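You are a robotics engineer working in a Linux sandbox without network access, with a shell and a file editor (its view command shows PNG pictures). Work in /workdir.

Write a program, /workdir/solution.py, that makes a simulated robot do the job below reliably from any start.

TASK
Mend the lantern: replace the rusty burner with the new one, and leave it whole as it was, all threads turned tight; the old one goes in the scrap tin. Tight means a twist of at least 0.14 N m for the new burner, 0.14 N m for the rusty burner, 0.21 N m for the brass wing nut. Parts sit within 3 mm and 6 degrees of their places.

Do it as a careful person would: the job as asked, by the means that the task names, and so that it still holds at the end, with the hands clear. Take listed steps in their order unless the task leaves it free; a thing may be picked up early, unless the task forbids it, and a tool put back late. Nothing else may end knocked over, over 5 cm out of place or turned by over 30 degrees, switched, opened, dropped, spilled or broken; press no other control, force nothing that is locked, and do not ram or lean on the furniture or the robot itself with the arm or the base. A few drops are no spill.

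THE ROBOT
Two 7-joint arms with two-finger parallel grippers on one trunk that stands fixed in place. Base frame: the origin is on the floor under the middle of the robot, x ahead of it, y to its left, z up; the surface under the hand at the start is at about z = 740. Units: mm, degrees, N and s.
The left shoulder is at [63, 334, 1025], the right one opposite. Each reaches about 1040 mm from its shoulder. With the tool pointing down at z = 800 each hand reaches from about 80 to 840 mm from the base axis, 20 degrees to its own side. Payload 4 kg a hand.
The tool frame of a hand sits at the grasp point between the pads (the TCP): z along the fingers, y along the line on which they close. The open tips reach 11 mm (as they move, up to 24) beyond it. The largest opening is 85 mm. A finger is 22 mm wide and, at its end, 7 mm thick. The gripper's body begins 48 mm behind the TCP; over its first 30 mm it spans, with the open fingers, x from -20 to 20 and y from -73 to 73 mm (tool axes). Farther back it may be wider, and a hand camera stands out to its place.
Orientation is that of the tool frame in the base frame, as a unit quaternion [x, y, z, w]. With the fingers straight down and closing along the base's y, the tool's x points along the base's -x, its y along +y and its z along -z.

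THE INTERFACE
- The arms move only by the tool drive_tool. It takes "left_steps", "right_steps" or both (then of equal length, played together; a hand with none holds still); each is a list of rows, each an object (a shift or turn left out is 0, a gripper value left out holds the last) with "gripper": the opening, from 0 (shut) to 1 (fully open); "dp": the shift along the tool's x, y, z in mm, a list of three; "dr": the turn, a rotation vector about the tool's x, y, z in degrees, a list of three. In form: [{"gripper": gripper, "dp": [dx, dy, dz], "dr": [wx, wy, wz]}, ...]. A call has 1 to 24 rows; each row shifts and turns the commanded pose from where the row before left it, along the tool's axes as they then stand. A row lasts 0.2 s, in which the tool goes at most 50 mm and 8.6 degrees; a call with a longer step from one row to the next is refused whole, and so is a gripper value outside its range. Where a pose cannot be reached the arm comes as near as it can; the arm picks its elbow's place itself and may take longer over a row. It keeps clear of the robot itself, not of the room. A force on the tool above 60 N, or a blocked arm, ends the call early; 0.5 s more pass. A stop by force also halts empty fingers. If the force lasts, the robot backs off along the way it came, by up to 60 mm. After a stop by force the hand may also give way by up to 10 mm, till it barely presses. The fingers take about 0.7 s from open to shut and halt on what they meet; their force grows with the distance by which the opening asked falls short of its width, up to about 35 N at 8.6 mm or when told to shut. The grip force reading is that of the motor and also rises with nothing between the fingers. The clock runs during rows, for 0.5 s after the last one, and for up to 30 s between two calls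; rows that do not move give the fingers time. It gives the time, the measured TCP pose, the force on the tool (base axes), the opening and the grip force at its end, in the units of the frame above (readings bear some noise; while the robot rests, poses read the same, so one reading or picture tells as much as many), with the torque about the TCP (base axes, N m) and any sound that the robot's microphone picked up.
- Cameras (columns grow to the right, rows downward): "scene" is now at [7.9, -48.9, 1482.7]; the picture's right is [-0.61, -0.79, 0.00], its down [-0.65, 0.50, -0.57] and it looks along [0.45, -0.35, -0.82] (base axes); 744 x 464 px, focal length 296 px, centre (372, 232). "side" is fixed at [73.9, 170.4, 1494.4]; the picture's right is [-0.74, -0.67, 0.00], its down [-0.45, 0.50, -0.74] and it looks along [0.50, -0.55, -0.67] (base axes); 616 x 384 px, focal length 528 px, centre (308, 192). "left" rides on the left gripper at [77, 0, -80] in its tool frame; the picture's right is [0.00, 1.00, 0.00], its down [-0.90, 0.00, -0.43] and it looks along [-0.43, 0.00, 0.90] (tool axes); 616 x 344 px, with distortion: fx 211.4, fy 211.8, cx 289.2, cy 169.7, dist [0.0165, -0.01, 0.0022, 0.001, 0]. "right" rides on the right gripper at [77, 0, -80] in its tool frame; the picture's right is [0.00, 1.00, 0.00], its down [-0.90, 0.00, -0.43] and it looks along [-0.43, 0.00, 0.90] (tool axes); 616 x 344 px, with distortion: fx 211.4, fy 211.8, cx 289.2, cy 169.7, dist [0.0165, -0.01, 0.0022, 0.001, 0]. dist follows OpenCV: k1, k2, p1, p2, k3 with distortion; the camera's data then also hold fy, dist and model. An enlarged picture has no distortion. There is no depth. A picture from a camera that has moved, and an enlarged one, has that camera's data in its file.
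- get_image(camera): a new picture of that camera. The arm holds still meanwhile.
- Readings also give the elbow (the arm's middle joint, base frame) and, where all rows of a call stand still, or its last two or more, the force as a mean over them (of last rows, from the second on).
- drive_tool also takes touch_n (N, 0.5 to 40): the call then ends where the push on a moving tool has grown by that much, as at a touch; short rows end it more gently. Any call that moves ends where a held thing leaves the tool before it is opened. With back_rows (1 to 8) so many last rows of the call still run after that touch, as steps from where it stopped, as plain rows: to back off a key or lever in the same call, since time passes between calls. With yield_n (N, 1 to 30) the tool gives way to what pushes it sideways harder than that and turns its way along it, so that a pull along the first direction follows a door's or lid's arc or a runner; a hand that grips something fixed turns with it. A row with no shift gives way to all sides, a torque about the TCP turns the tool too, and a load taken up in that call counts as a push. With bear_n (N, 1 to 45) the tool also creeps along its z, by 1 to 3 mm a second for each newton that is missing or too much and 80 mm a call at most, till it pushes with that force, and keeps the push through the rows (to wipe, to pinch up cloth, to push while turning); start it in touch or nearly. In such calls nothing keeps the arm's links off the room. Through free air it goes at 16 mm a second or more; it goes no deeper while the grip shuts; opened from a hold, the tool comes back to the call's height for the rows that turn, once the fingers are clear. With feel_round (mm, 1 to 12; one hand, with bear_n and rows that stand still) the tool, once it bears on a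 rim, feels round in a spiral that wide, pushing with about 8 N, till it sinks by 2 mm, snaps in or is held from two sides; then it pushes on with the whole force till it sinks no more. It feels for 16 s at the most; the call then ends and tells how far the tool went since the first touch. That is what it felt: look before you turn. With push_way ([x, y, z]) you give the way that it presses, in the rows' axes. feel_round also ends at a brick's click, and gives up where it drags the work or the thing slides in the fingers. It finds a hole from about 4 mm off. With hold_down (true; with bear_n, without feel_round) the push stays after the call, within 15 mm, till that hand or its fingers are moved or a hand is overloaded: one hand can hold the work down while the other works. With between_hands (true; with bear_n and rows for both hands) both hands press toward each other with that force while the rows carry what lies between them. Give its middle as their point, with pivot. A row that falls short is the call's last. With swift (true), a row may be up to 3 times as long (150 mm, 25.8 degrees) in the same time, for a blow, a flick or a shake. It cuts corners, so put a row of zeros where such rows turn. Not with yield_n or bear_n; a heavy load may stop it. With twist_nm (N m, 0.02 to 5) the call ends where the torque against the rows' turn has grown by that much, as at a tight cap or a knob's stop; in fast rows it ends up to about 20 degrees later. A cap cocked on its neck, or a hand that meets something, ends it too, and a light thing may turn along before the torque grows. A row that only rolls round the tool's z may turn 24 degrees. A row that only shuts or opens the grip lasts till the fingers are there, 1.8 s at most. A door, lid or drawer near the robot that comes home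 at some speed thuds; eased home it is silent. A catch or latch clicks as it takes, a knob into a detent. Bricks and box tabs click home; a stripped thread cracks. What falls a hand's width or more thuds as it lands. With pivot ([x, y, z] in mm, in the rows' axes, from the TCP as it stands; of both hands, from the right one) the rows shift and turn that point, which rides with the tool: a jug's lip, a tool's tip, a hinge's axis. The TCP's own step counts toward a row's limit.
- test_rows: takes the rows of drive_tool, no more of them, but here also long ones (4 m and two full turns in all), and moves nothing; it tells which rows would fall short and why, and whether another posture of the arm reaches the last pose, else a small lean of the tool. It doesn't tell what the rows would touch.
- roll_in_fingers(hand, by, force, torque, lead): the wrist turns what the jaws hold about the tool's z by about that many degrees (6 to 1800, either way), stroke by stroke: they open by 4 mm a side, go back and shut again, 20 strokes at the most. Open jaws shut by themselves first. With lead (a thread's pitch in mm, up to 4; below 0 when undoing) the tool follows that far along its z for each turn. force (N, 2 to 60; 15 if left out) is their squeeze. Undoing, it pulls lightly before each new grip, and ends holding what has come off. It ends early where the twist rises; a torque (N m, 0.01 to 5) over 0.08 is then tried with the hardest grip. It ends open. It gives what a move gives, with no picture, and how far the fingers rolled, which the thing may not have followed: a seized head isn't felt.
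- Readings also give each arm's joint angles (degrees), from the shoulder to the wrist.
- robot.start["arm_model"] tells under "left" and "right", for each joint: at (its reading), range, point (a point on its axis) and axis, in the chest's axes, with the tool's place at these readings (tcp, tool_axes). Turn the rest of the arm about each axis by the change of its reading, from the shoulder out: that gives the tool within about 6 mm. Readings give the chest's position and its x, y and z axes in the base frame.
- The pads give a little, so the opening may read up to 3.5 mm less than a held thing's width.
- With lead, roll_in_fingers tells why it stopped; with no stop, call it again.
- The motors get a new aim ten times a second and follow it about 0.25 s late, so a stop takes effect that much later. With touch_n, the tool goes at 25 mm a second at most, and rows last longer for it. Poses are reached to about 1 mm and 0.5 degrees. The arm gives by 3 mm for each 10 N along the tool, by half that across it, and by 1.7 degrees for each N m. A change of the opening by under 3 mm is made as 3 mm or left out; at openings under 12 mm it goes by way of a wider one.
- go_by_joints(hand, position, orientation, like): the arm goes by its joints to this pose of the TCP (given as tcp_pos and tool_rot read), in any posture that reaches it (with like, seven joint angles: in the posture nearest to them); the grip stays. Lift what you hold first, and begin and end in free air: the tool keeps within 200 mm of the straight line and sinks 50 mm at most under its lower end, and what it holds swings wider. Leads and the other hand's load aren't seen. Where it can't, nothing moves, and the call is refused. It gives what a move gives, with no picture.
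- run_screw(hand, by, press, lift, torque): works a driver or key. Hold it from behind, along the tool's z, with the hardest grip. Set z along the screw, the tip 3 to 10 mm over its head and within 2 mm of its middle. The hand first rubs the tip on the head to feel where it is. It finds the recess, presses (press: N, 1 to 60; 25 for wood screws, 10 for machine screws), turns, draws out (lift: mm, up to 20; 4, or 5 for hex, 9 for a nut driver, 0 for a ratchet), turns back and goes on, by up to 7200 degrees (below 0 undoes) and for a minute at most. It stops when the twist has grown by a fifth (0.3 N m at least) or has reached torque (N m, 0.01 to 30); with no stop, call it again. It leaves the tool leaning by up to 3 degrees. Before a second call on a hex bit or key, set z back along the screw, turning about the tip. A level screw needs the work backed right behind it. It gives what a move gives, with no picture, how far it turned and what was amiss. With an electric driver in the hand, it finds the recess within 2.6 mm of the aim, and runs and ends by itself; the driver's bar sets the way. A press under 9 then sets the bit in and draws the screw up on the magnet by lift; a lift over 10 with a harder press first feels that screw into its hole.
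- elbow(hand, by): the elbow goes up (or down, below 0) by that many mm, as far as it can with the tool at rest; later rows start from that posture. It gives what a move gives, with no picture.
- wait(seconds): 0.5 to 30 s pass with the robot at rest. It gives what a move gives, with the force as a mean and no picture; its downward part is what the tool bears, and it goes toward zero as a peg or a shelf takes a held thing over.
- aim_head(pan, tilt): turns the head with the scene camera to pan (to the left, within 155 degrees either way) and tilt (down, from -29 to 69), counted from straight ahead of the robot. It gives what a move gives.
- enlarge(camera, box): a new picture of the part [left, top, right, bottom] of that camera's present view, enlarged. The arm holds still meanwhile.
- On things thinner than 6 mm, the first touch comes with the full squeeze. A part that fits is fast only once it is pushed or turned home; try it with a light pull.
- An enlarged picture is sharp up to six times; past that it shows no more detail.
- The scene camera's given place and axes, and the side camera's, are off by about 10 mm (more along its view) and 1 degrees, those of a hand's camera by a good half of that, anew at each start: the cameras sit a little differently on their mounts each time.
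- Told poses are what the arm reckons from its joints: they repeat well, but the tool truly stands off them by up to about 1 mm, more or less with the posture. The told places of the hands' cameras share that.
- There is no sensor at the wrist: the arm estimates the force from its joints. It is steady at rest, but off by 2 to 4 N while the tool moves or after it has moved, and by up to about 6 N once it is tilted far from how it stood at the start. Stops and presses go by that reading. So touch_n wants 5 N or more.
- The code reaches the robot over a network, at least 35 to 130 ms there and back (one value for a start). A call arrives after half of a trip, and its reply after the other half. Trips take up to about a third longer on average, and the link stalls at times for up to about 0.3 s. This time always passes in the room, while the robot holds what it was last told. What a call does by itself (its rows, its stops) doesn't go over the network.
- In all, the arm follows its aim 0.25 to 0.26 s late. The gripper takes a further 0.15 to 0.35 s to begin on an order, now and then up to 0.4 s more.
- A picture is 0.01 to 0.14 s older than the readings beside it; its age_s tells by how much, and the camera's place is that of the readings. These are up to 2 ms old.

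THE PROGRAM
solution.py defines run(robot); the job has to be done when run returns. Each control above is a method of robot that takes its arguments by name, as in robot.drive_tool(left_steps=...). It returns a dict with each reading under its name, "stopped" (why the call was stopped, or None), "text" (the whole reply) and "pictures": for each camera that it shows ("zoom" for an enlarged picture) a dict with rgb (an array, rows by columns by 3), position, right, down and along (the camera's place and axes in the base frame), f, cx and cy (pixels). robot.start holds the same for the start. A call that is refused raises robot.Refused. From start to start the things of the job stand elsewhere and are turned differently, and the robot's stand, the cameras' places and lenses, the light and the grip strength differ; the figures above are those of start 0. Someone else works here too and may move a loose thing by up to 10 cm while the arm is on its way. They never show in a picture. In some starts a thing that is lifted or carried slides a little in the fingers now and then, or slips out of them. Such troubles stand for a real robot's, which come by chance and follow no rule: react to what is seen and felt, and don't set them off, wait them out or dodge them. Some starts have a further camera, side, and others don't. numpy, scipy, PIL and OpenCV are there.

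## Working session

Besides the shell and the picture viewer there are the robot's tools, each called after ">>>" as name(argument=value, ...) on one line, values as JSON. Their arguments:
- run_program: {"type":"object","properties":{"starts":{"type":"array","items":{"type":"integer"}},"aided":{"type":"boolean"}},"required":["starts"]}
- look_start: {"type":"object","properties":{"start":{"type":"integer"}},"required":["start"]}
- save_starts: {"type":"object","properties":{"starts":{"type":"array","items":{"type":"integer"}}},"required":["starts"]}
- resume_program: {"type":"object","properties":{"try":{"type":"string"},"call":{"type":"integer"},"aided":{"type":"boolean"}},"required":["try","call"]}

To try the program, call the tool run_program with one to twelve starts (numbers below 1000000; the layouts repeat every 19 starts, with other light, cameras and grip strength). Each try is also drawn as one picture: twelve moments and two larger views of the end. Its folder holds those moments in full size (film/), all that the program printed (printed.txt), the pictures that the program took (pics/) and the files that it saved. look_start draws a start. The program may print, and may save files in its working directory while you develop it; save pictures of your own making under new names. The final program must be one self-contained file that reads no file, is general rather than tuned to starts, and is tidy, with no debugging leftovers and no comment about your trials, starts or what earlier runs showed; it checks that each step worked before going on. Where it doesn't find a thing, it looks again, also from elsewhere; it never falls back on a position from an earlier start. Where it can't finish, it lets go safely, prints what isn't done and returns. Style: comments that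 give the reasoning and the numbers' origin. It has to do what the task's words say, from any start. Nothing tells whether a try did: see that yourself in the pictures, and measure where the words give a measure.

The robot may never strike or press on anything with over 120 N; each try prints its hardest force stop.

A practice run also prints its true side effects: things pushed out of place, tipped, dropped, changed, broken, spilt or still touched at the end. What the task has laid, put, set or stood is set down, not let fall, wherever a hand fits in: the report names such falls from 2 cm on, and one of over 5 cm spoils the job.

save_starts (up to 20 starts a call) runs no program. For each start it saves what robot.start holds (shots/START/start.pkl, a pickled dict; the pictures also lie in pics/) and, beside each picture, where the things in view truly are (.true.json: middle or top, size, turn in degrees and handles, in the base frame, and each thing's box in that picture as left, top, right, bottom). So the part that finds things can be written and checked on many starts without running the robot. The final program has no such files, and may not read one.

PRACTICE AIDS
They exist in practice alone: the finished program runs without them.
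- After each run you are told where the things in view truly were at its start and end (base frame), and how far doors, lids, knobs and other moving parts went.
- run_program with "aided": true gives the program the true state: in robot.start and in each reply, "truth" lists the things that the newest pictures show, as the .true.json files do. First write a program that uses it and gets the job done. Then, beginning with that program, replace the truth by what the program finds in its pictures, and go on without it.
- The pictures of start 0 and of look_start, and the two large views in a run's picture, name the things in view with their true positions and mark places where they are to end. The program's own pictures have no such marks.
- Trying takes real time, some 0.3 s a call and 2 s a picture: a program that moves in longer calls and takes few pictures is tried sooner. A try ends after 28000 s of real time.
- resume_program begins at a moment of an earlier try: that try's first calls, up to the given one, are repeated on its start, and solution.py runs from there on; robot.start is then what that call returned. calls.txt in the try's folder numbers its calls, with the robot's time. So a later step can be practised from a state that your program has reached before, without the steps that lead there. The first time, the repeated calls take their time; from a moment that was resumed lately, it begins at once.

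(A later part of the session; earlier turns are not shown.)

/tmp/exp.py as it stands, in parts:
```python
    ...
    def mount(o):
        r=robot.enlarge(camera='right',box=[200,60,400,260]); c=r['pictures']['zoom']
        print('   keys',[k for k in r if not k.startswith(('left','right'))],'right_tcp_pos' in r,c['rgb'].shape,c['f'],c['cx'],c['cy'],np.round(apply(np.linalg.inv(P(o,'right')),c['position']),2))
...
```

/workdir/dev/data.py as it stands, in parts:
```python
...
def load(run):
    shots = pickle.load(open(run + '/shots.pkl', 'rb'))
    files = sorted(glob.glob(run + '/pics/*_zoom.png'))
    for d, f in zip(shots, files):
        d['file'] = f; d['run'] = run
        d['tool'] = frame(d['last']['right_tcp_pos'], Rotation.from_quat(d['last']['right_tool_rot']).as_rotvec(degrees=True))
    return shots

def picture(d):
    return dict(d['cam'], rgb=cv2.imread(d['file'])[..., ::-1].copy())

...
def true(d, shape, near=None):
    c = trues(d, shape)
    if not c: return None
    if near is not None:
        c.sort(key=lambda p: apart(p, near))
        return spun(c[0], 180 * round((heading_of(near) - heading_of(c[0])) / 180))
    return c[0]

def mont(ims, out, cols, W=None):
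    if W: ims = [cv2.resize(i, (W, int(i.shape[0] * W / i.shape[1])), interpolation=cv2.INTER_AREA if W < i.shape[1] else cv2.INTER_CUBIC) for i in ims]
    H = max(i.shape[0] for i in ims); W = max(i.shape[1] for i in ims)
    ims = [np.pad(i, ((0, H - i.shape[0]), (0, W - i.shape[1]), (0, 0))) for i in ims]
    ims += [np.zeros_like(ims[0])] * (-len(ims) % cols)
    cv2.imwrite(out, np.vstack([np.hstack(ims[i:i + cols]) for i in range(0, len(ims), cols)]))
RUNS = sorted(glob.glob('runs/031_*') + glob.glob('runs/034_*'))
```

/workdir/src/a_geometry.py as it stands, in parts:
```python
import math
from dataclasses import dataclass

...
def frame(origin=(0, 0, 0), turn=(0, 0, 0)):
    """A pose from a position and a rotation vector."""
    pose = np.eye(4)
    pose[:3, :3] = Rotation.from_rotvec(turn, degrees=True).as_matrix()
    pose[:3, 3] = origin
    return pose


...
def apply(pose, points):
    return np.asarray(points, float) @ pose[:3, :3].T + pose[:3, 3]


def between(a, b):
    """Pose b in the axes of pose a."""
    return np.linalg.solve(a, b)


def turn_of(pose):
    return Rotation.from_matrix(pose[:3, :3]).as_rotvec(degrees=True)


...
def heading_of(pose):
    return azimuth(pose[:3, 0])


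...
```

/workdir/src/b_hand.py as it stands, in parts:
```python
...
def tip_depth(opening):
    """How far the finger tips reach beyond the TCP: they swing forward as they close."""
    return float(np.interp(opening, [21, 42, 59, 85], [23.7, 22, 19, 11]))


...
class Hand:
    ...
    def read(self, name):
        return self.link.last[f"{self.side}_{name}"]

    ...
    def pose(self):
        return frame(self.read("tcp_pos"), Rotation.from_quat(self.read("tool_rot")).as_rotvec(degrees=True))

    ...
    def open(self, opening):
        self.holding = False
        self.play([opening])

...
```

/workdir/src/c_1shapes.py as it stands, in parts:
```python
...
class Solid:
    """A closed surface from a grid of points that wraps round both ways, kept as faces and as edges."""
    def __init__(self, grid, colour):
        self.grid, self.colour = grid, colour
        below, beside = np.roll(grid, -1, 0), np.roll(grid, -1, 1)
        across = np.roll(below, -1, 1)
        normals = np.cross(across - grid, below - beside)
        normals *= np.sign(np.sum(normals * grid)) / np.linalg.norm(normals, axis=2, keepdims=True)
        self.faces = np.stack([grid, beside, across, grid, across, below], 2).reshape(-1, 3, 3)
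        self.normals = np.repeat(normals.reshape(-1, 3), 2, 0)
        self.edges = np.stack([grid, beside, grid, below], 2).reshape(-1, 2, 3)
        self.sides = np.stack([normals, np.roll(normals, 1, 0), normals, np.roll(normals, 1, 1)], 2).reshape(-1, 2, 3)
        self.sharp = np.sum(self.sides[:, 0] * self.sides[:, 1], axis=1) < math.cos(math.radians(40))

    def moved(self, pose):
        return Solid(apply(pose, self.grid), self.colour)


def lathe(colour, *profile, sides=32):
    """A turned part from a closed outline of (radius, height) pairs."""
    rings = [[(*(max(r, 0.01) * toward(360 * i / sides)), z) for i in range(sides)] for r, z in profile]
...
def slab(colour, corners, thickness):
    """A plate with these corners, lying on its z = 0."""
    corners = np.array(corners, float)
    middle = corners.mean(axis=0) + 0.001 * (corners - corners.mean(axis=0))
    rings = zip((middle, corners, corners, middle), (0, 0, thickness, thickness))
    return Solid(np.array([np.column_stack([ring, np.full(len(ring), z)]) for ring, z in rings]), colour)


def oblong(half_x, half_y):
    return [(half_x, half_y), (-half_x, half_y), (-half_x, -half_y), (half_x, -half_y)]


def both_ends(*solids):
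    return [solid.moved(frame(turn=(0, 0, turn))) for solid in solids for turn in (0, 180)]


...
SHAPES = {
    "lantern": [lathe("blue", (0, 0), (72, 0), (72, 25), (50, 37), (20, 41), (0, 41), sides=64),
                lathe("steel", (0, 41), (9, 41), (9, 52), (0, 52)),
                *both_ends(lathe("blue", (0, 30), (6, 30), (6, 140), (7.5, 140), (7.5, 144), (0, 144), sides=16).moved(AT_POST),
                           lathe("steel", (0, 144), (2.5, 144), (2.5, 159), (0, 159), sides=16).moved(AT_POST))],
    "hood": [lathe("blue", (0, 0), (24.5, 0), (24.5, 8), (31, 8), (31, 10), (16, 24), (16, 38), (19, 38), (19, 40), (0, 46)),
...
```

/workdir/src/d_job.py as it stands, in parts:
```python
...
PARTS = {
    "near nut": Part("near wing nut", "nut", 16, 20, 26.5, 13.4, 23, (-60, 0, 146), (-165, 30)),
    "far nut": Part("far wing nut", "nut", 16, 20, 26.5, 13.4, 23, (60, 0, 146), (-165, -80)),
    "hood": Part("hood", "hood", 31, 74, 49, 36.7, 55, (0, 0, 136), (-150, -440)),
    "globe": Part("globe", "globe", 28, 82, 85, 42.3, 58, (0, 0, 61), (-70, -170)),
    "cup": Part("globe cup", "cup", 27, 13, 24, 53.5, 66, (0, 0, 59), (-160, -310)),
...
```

```bash
cd /workdir; cat > src/c_2fit.py <<'EOF'


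def fingers(opening):
    """The gripper's own fingers and palm in the tool's axes, a little oversize: they hide things from its camera."""
    half, tip = opening / 2 - 0.5, tip_depth(opening) + 1
    sections = [(0.01, half, half + 0.02, tip), (12, half, half + 9, tip), (12, half, half + 15, tip - 8),
                (12, half, half + 16, tip - 24), (15, half, half + 26, tip - 38), (20, 0.6 * half, half + 36, tip - 52),
                (20, 0.3 * half, 0.6 * half + 48, tip - 75), (0.01, 40, 40.02, tip - 75)]
    finger = Solid(np.array([[(x, inner, z), (x, outer, z), (-x, outer, z), (-x, inner, z)]
                             for x, inner, outer, z in sections]), "dark")
    return [*both_ends(finger), slab("dark", oblong(21, 40), 30).moved(frame((0, 0, -76)))]


def posed(solids, pose):
    return [solid.moved(pose) for solid in solids]


# ---------------------------------------------------------------- fitting shapes to pictures

class View:
    """One picture, prepared for finding edges. `pose` is the camera's: x to the right, y down, z ahead."""

    def __init__(self, picture, pose, screens=()):
        self.pose, self.screens = pose, list(screens)
        self.f, self.centre = picture["f"], np.array([picture["cx"], picture["cy"]]) - 0.5
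        self.rgb = cv2.GaussianBlur(picture["rgb"].astype(np.float32), (0, 0), 1.0)
        self.size = np.array(self.rgb.shape[1::-1])
        round_about = cv2.GaussianBlur(self.rgb, (0, 0), 4) + 12
        light = np.linalg.norm(round_about, axis=2, keepdims=True)
        hue = round_about / light
        self.slopes = []
        for axis in (1, 0):               # shadows and wood grain change only the brightness, so that counts less
            slope = np.gradient(self.rgb, axis=axis)
            self.slopes.append((slope - 0.7 * hue * np.sum(slope * hue, axis=2, keepdims=True)) / light)

    def local(self, points):
        return (points - self.pose[:3, 3]) @ self.pose[:3, :3]

    def project(self, points):
        local = self.local(points)
        return self.centre + self.f * local[..., :2] / np.maximum(local[..., 2:], 1)

    def shows(self, pixels, border=4):
        return np.all((pixels >= border) & (pixels < self.size - border), axis=-1)

    def on_level(self, pixel, height):
        """Where a pixel's ray meets a level plane."""
        ray = self.pose[:3, :3] @ (*((pixel - self.centre) / self.f), 1)
        return self.pose[:3, 3] + ray * (height - self.pose[2, 3]) / min(ray[2], -0.05)

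    def hidden(self, points, solids):
        """Which points lie behind a face: as a mix of its corners they then have no negative share, and over 1 in all."""
        eye = self.pose[:3, 3]
        rays = (points - eye).astype(np.float32)
        rays *= 1 - 0.6 / np.linalg.norm(rays, axis=1, keepdims=True)
        result = np.zeros(len(points), bool)
        for solid in solids:
            if solid.colour not in ("glass", "hole"):
                corners = solid.faces - eye
                corners = corners[np.einsum("ij,ij->i", corners[:, 0], solid.normals) < -1e-3]
                corners = corners[np.abs(np.linalg.det(corners)) > 0.1]
                shares = rays @ np.linalg.inv(corners).astype(np.float32).transpose(2, 1, 0)
                result |= np.any((shares.min(axis=0) >= 0) & (shares.sum(axis=0) > 1), axis=1)
        return result

    def contour(self, solids, others=(), spacing=4.0):
        """Points in sight on the solids' outlines and creases, each with the picture's direction across it."""
        ends = []
        for solid in solids:
            facing = np.einsum("ijk,ik->ij", solid.sides, self.pose[:3, 3] - solid.edges[:, 0]) > 0
            clear = solid.colour == "glass"
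            ends.append(solid.edges[(facing[:, 0] != facing[:, 1]) | (solid.sharp & (facing.any(axis=1) | clear))])
        ends = np.vstack(ends)
        ends = ends[np.all(self.local(ends)[..., 2] > 15, axis=1) & (np.linalg.norm(ends[:, 1] - ends[:, 0], axis=1) > 0.2)]
        runs = np.diff(self.project(ends), axis=1)[:, 0]
        lengths = np.linalg.norm(runs, axis=1) + 1e-9
        marks, total = np.arange(spacing / 2, lengths.sum(), spacing), np.cumsum(lengths)
        which = np.searchsorted(total, marks)
        share = ((total[which] - marks) / lengths[which])[:, None]
        points = ends[which, 0] * share + ends[which, 1] * (1 - share)
        across = runs[which][:, ::-1] * (1, -1) / lengths[which, None]
        keep = self.shows(self.project(points))
        keep[keep] = ~self.hidden(points[keep], [*solids, *others, *self.screens])
        return points[keep], across[keep]

    def strength(self, pixels, across):
        """How much of an edge, from 0 to 1, runs through each pixel; 0.02 a pixel is about the faintest real one."""
        x, y = (np.atleast_2d(pixels[..., i]).astype(np.float32) for i in (0, 1))
        slope = sum(cv2.remap(self.slopes[i], x, y, cv2.INTER_LINEAR) * across[..., i, None] for i in (0, 1))
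        slope = np.linalg.norm(slope, axis=-1)
        return slope / (slope + 0.02)

    def misses(self, points, across, reach):
        """How far across each contour point the best edge near it lies, in pixels, and its strength."""
        steps = np.arange(-reach - 1, reach + 1.1, 0.5)
        found = self.strength(self.project(points)[:, None] + steps[:, None] * across[:, None], across[:, None])
        before, here, after = found[:, :-2], found[:, 1:-1], found[:, 2:]
        worth = here * (here > before) * (here >= after) * np.exp(-0.5 * (steps[1:-1] / reach) ** 2)
        best = np.arange(len(points)), worth.argmax(axis=1)
        bend = np.minimum(before[best] + after[best] - 2 * here[best], -1e-6)
        offset = np.clip((before[best] - after[best]) / (4 * bend), -0.25, 0.25)
        return steps[1:-1][best[1]] + offset, here[best] * (worth[best] > 0)

    def rates(self, points, across, axes):
        """Pixels across the contour for each mm along, and each degree about, the three axes of a pose."""
        local = self.local(points)
        depth = local[:, 2:]
        pull = np.hstack([across, -np.sum(across * local[:, :2], axis=1, keepdims=True) / depth]) * self.f / depth
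        pull = pull @ self.pose[:3, :3].T
        return np.hstack([pull @ axes[:3, :3], np.radians(np.cross(points - axes[:3, 3], pull) @ axes[:3, :3])])
EOF
python - <<'EOF'
import re
s=open('/workdir/src/c_1shapes.py').read()
s=s.replace('''    def moved(self, pose):
        return Solid(apply(pose, self.grid), self.colour)
''','''    def moved(self, pose):
        solid = copy.copy(self)
        solid.grid, solid.faces, solid.edges = (apply(pose, points) for points in (self.grid, self.faces, self.edges))
        solid.normals, solid.sides = (vectors @ pose[:3, :3].T for vectors in (self.normals, self.sides))
        return solid
''').replace('''        normals *= np.sign(np.sum(normals * grid)) / np.linalg.norm(normals, axis=2, keepdims=True)''','''        normals *= np.sign(np.sum(normals * grid)) / (np.linalg.norm(normals, axis=2, keepdims=True) + 1e-12)''')
open('/workdir/src/c_1shapes.py','w').write(s)
s=open('/workdir/src/a_geometry.py').read()
s=s.replace('import math\n','import copy\nimport math\n',1)
open('/workdir/src/a_geometry.py','w').write(s)
EOF
cat >> dev/data.py <<'EOF'
MOUNT = frame((77, 0, -80), (-19.97, -19.99, 88.3))
def told(d):
    c = d['cam']; C = np.eye(4)
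    C[:3, :3] = Rotation.from_matrix(np.column_stack([c['right'], c['down'], c['along']])).as_matrix()
    tool = C @ np.linalg.inv(MOUNT); tool[:3, 3] = d['last']['right_tcp_pos']
    return tool
def view(d, mount=MOUNT):
    tool = told(d)
    v = View(picture(d), tool @ mount, posed(fingers(d['last']['right_width']), tool))
    v.tool = tool; v.raw = picture(d)['rgb']
    return v
def draw(v, sets, scale=1, reach=None):
    im = cv2.resize(v.raw[..., ::-1].copy(), None, fx=scale, fy=scale, interpolation=cv2.INTER_CUBIC)
    for (pts, ac), col in sets:
        if not len(pts): continue
        for p in (v.project(pts) + 0.5) * scale - 0.5:
            cv2.circle(im, (int(p[0] * 16), int(p[1] * 16)), 10, col, -1, cv2.LINE_AA, 4)
    return im
def whole(pose, names=('near nut', 'far nut', 'hood', 'globe', 'cup', 'rusty')):
    return posed(SHAPES['lantern'] + [s for n in names for s in posed(SHAPES[PARTS[n].shape], frame(PARTS[n].seat))], pose)
EOF
cat > tmp/cal.py <<'EOF'
import sys; sys.path.insert(0,'dev')
from data import *
import time
np.set_printoptions(precision=2,suppress=True,linewidth=200)
def calib(shots, verbose=False):
    ds=[d for d in shots if 'calibrate' in d['where']]
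    vs=[view(d) for d in ds]
    L=true(ds[0],'lantern'); mount=MOUNT.copy(); tot=np.zeros(6)
    for it,reach in enumerate((14,14,10,10,7,5,4,3,3,2,2)):
        A=[];b=[];w=[]
        S=whole(L,('near nut','far nut','hood'))
        for v in vs:
            v.pose=v.tool@mount
            p,a=v.contour(S); m,s=v.misses(p,a,reach)
            A.append(np.hstack([v.rates(p,a,L)[:,[0,1,5]],-v.rates(p,a,v.pose)])); b.append(m); w.append(s)
        A=np.vstack(A);b=np.concatenate(b);w0=np.concatenate(w)**2
        x=np.zeros(9)
        pri=np.r_[0,0,0,[1/4.]*3,[1/0.5]*3]**2*10
        for k in range(6):
            w=w0/(1+((b-A@x)/(0.3*reach+0.2))**2)**2 if k else w0
            x=np.linalg.solve((A.T*w)@A+np.diag(pri),(A.T*w)@b-pri*np.r_[0,0,0,tot])
        L=L@frame((x[0],x[1],0),(0,0,x[2])); mount=mount@frame(x[3:6],x[6:]); tot+=x[3:]
        if verbose: print(reach,x,np.median(abs(b-A@x)))
    for v in vs: v.pose=v.tool@mount
    return mount,L,vs,ds,np.median(abs(b-A@x))
if __name__=='__main__':
  for r in RUNS:
    t=time.time(); mount,L,vs,ds,res=calib(load(r))
    e=between(MOUNT,mount); T=true(ds[0],'lantern',L)
    print(r,e[:3,3],turn_of(e),'L',L[:2,3]-T[:2,3],round(heading_of(L)-heading_of(T),2),'res %.2f'%res,'%.1fs'%(time.time()-t))
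    if r.endswith('034_start3'):
        mont([draw(v,[(v.contour(whole(L)),(0,255,255))],2)[:, 150:1100] for v in vs],'tmp/o.png',2)
EOF
python tmp/cal.py
```

```text
runs/031_start0 [ 4.09 -1.98 -0.68] [ 0.1   0.09 -0.02] L [ 0.13 -0.12] 0.51 res 0.55 0.7s
runs/031_start10 [-0.03  1.01  0.98] [-0.36  0.12 -0.11] L [ 0.36 -0.56] -0.05 res 0.63 0.7s
runs/031_start12 [1.04 6.4  2.75] [0.34 0.17 0.06] L [0.31 0.1 ] -0.46 res 0.58 0.6s
runs/031_start13 [ 0.78  3.4  -3.01] [ 0.02 -0.01  0.13] L [0.96 0.61] 0.03 res 0.57 0.6s
runs/031_start4 [ 0.61 -1.74 -7.55] [ 0.52 -0.27 -0.32] L [-0.12  0.54] -0.0 res 0.52 0.6s
runs/031_start6 [-1.21  6.64  1.73] [0.28 0.13 0.46] L [ 0.21 -0.05] 0.42 res 0.54 0.6s
runs/034_start1 [-1.26 -0.75  1.91] [0.04 0.03 0.14] L [ 0.29 -0.07] -0.03 res 0.42 0.6s
runs/034_start11 [ 5.29  0.21 -6.15] [-0.13  0.18 -0.35] L [0.4  0.11] 0.15 res 0.59 0.6s
runs/034_start17 [-1.63  2.16 -0.18] [ 0.45 -0.39 -0.14] L [-0.44  0.17] 0.23 res 0.51 0.7s
runs/034_start21 [ 3.05  4.08 -5.73] [ 0.49  0.14 -0.29] L [ 0.19 -0.15] -0.32 res 0.52 0.6s
runs/034_start3 [-3.08  4.7  -2.32] [-0.72 -0.05  0.35] L [ 0.1  -0.66] -0.41 res 0.53 0.7s
runs/034_start6 [-1.34  6.52  1.26] [0.22 0.16 0.49] L [ 0.09 -0.04] 0.41 res 0.57 0.7s
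```

View /workdir/tmp/o.png

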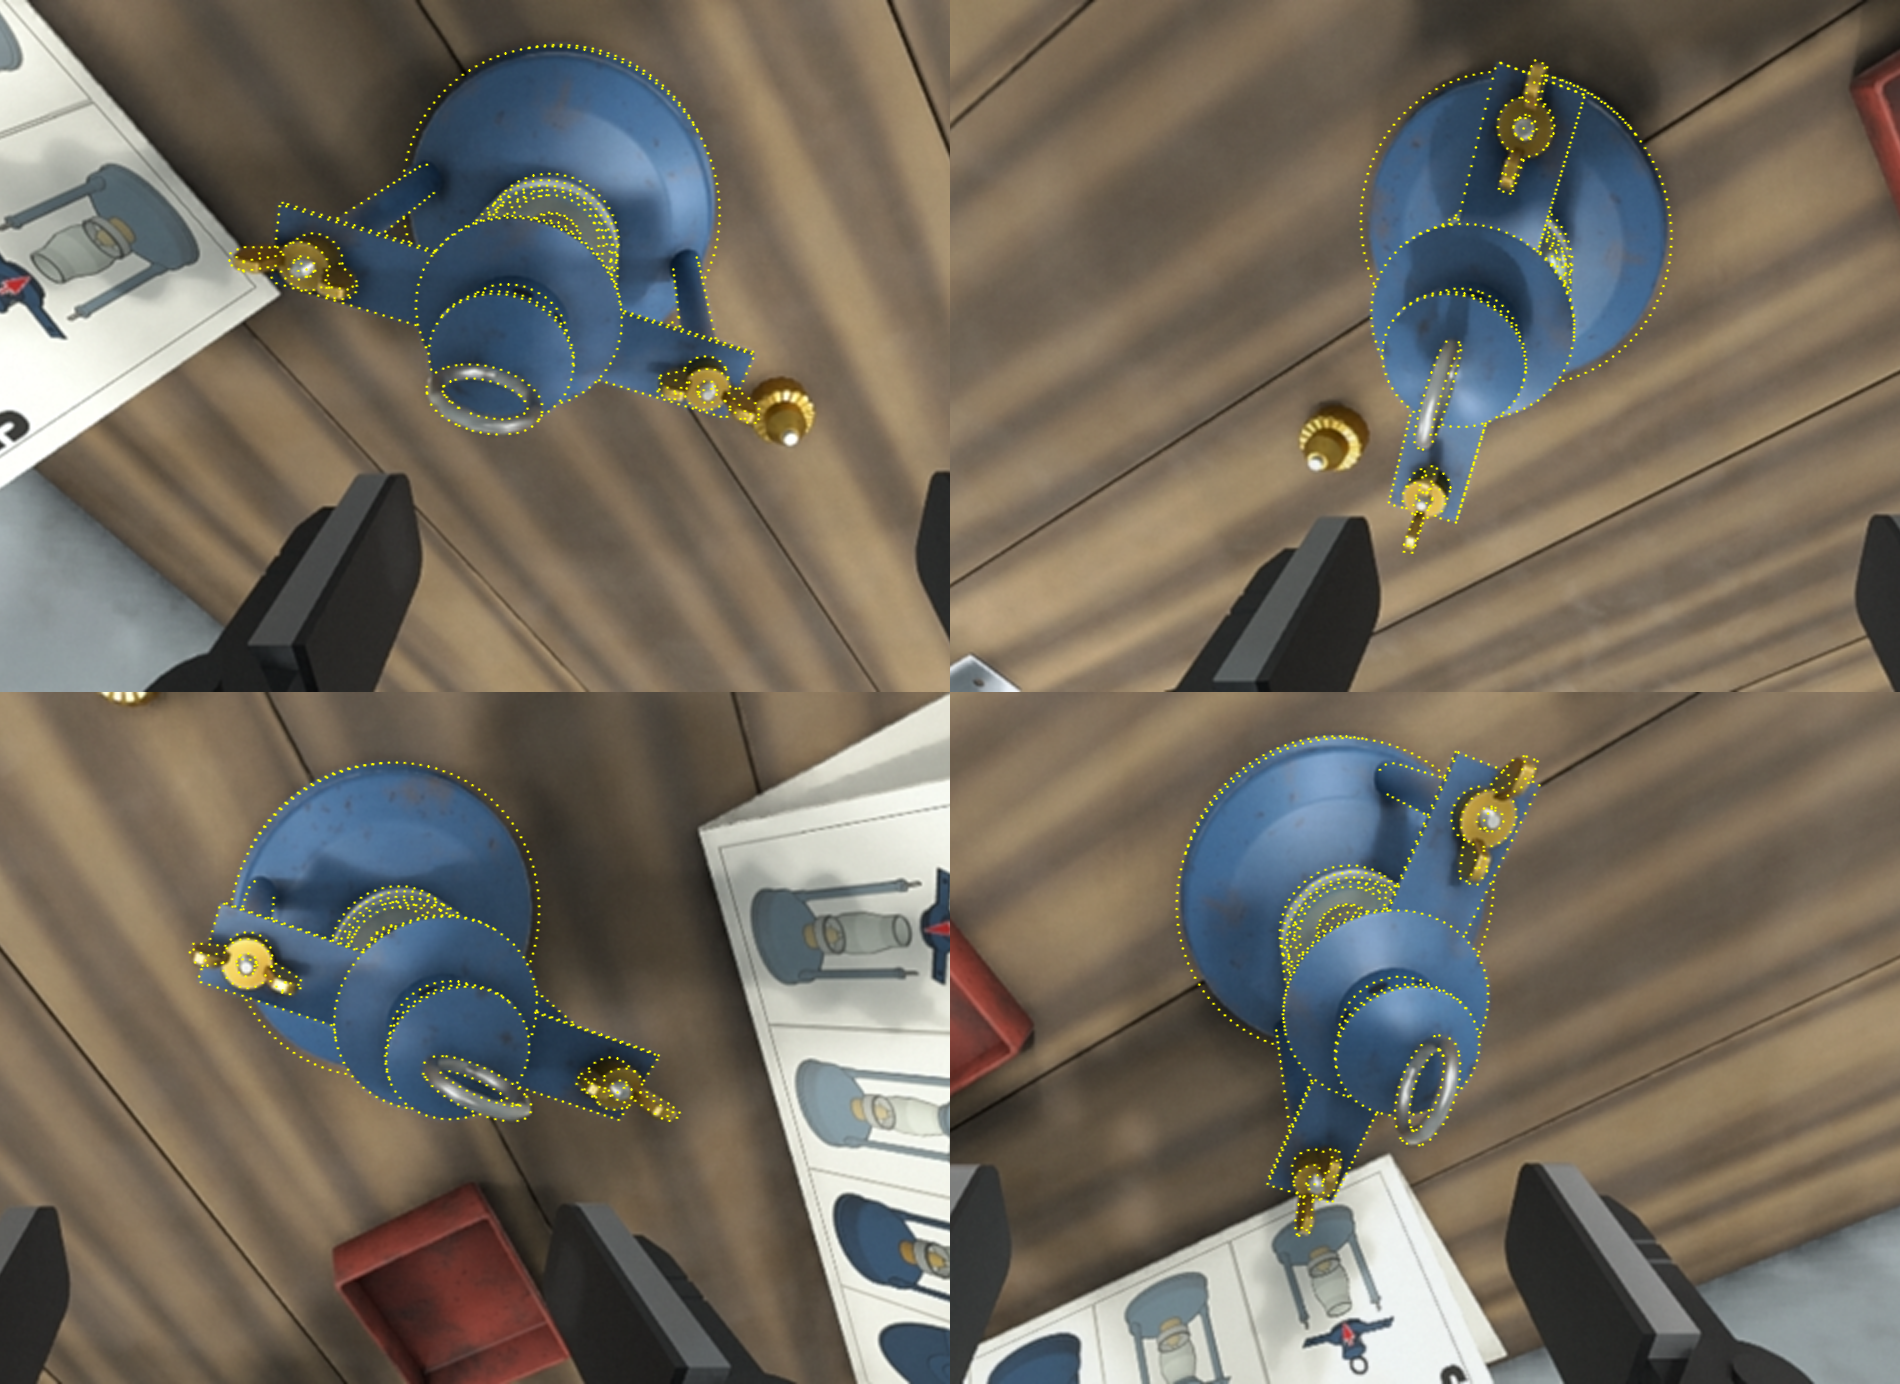

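```bash
cd /workdir; cat > tmp/ov.py <<'EOF'
import sys; sys.path.insert(0,'dev'); sys.path.insert(0,'tmp')
from data import *
from cal import calib
def quick(v,S,pose,dofs=(0,1,5),others=(),reaches=(12,8,5,3,3)):
    for reach in reaches:
        p,a=v.contour(posed(S,pose),others); m,s=v.misses(p,a,reach); A=v.rates(p,a,pose)[:,list(dofs)]
        x=np.zeros(len(dofs))
        for k in range(5):
            w=s**2/(1+((m-A@x)/(0.3*reach+0.2))**2)**2 if k else s**2
            x=np.linalg.solve((A.T*w)@A+np.eye(len(dofs))*0.3,(A.T*w)@m)
        d=np.zeros(6); d[list(dofs)]=x
        pose=pose@frame(d[:3],d[3:])
    return pose
if __name__=='__main__':
    s=load('runs/034_start3'); mount=calib(s)[0]
    ims=[]
    for call,shape in ((34,'burner'),(95,'nut'),(176,'cup'),(164,'globe'),(178,'lantern'),(150,'hood')):
        d=[x for x in s if x['call']==call][0]; v=view(d,mount)
        T=true(d,shape,d['tool']); T=quick(v,SHAPES[shape],T)
        im=draw(v,[(v.contour(posed(SHAPES[shape],T),spacing=6),(0,255,255)),(v.contour(v.screens,spacing=6),(255,0,255))],2)
        raw=draw(v,[],2)
        x0=380 if shape!='lantern' else 230
        ims+=[raw[:,x0:x0+(470 if shape!='lantern' else 600)][:,:600],im[:,x0:x0+(470 if shape!='lantern' else 600)]]
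    mont(ims,'tmp/o.png',4)
EOF
python tmp/ov.py
```

```text
(no output)
```

View /workdir/tmp/o.png

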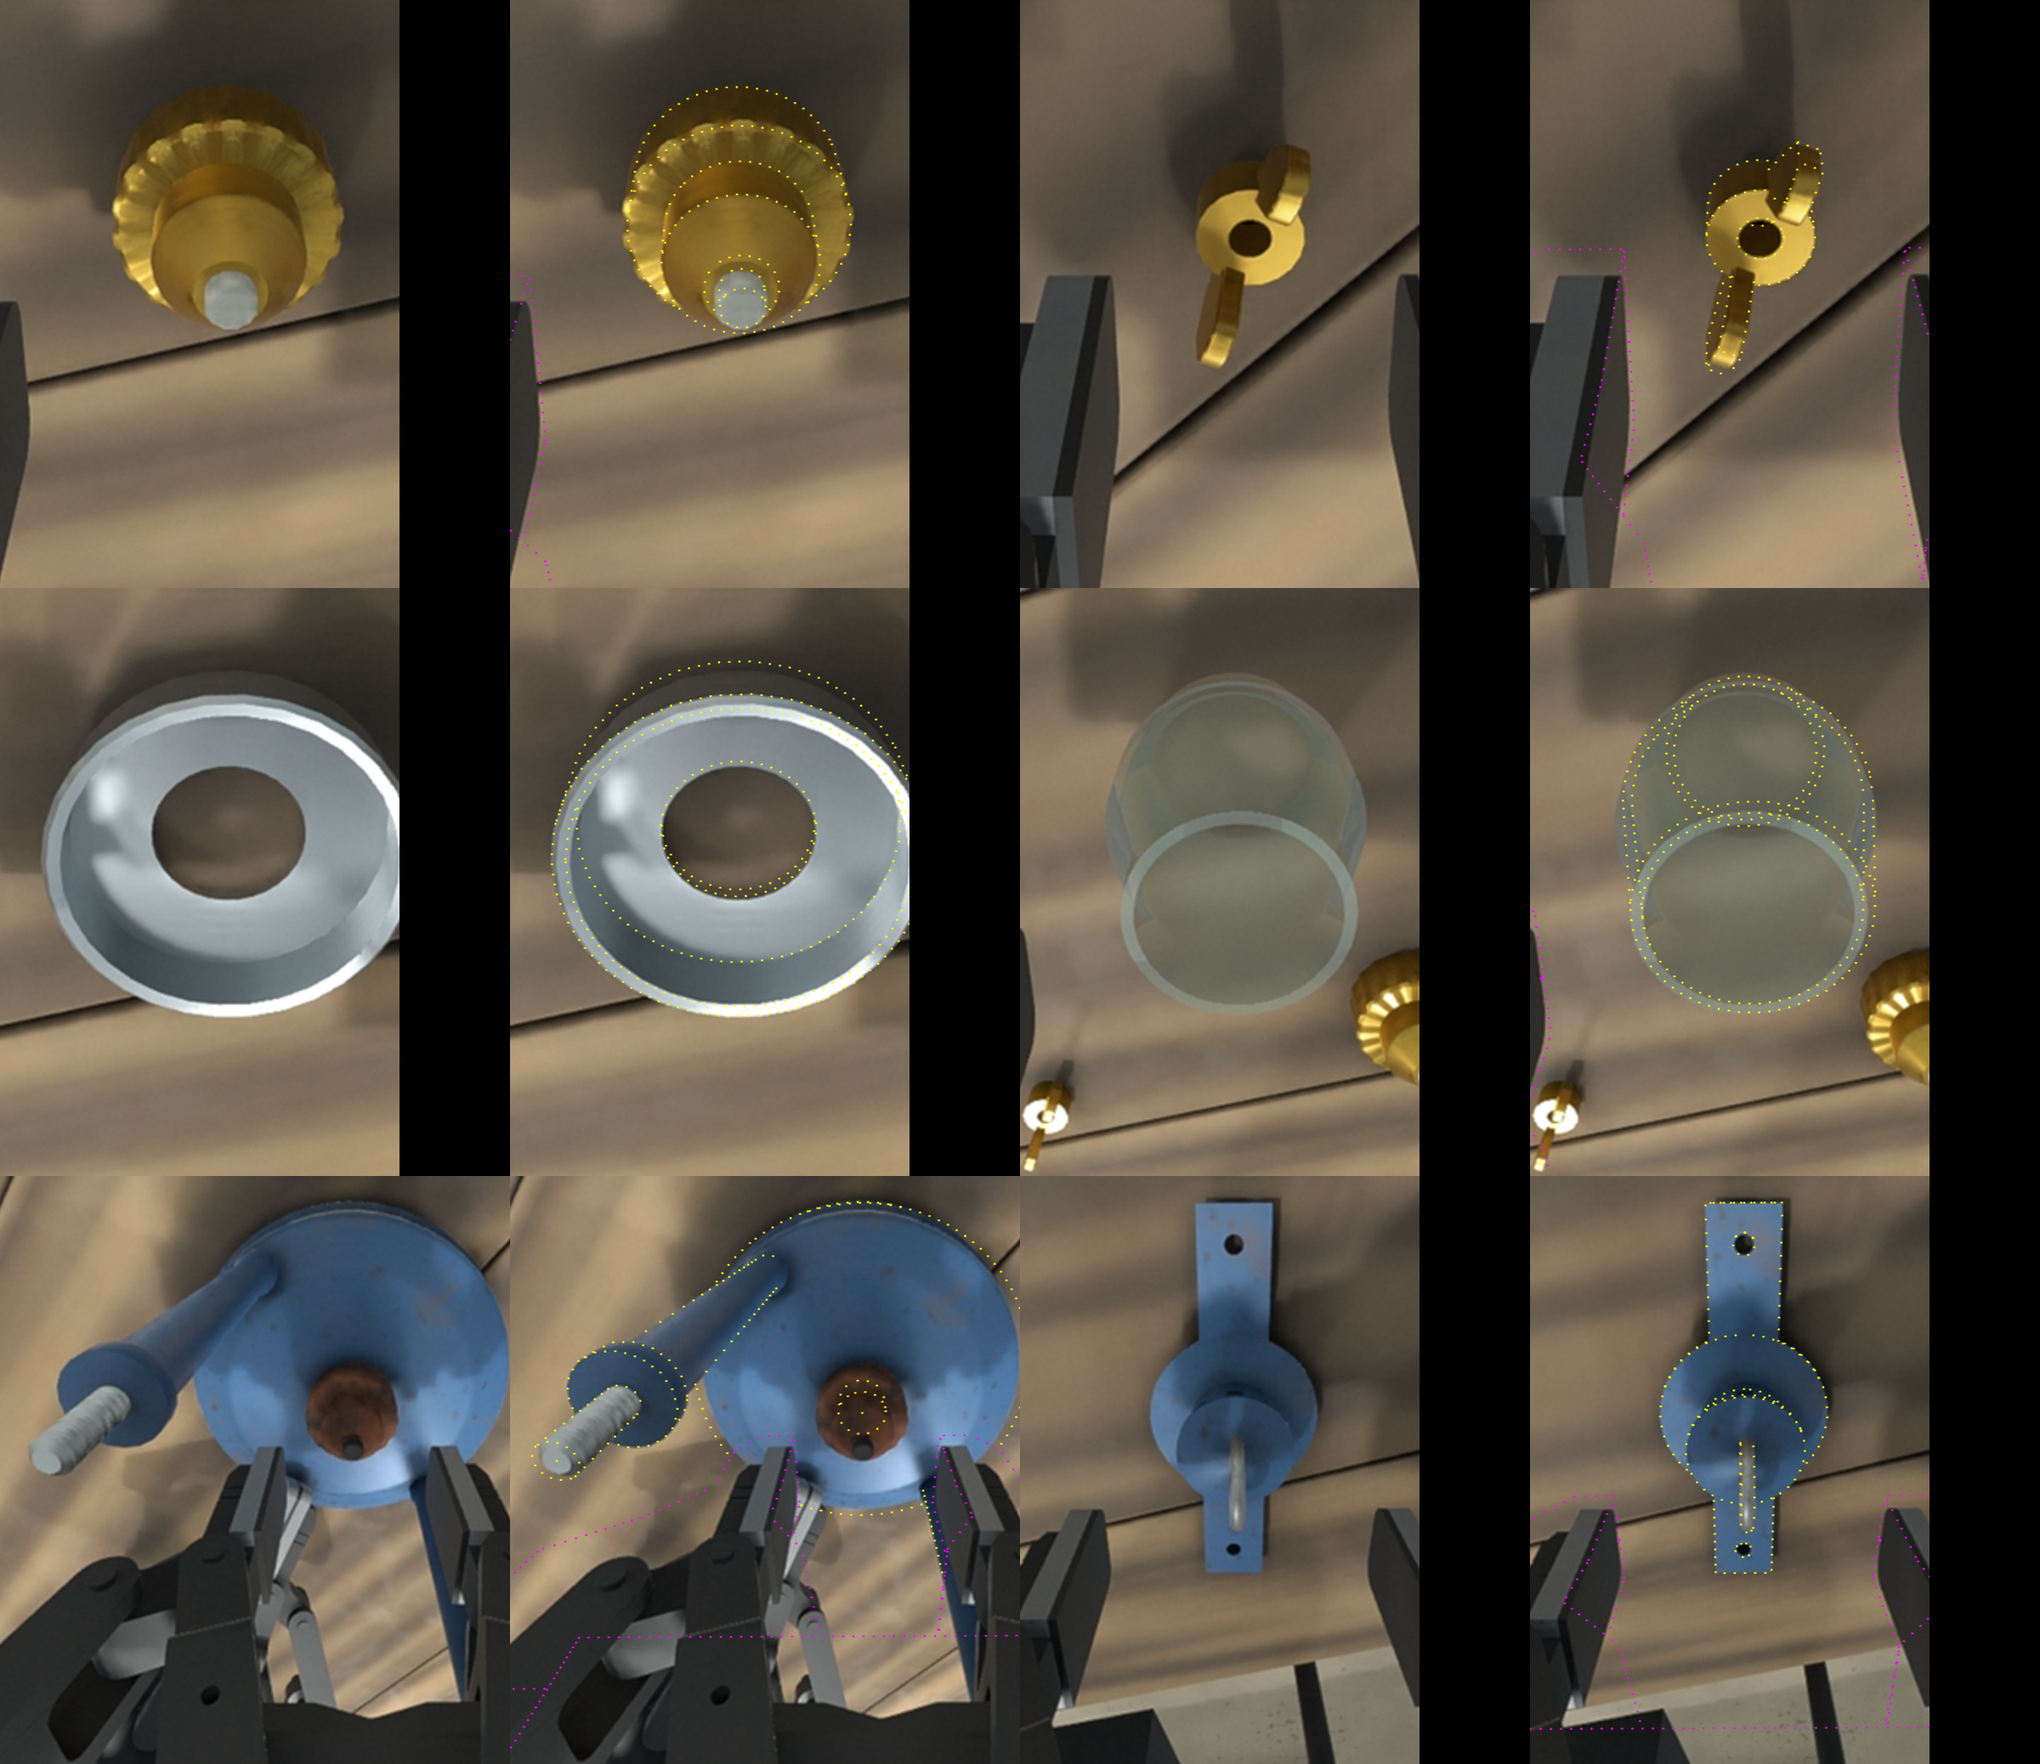

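```bash
cd /workdir; cat > tmp/ov2.py <<'EOF'
import sys; sys.path.insert(0,'dev'); sys.path.insert(0,'tmp')
from data import *
s=load('runs/034_start3')
def crop(call,x0,y0,x1,y1,k):
    d=[x for x in s if x['call']==call][0]; im=cv2.imread(d['file'])[y0:y1,x0:x1]
    im=(255*(im/255.)**0.7).astype('uint8')
    return cv2.resize(im,None,fx=k,fy=k,interpolation=cv2.INTER_CUBIC)
mont([crop(351,100,0,400,300,3),crop(393,200,0,500,300,3),crop(21,160,10,460,310,3),crop(394,160,0,460,300,3)],'tmp/o.png',2)
EOF
python tmp/ov2.py
```

```text
(no output)
```

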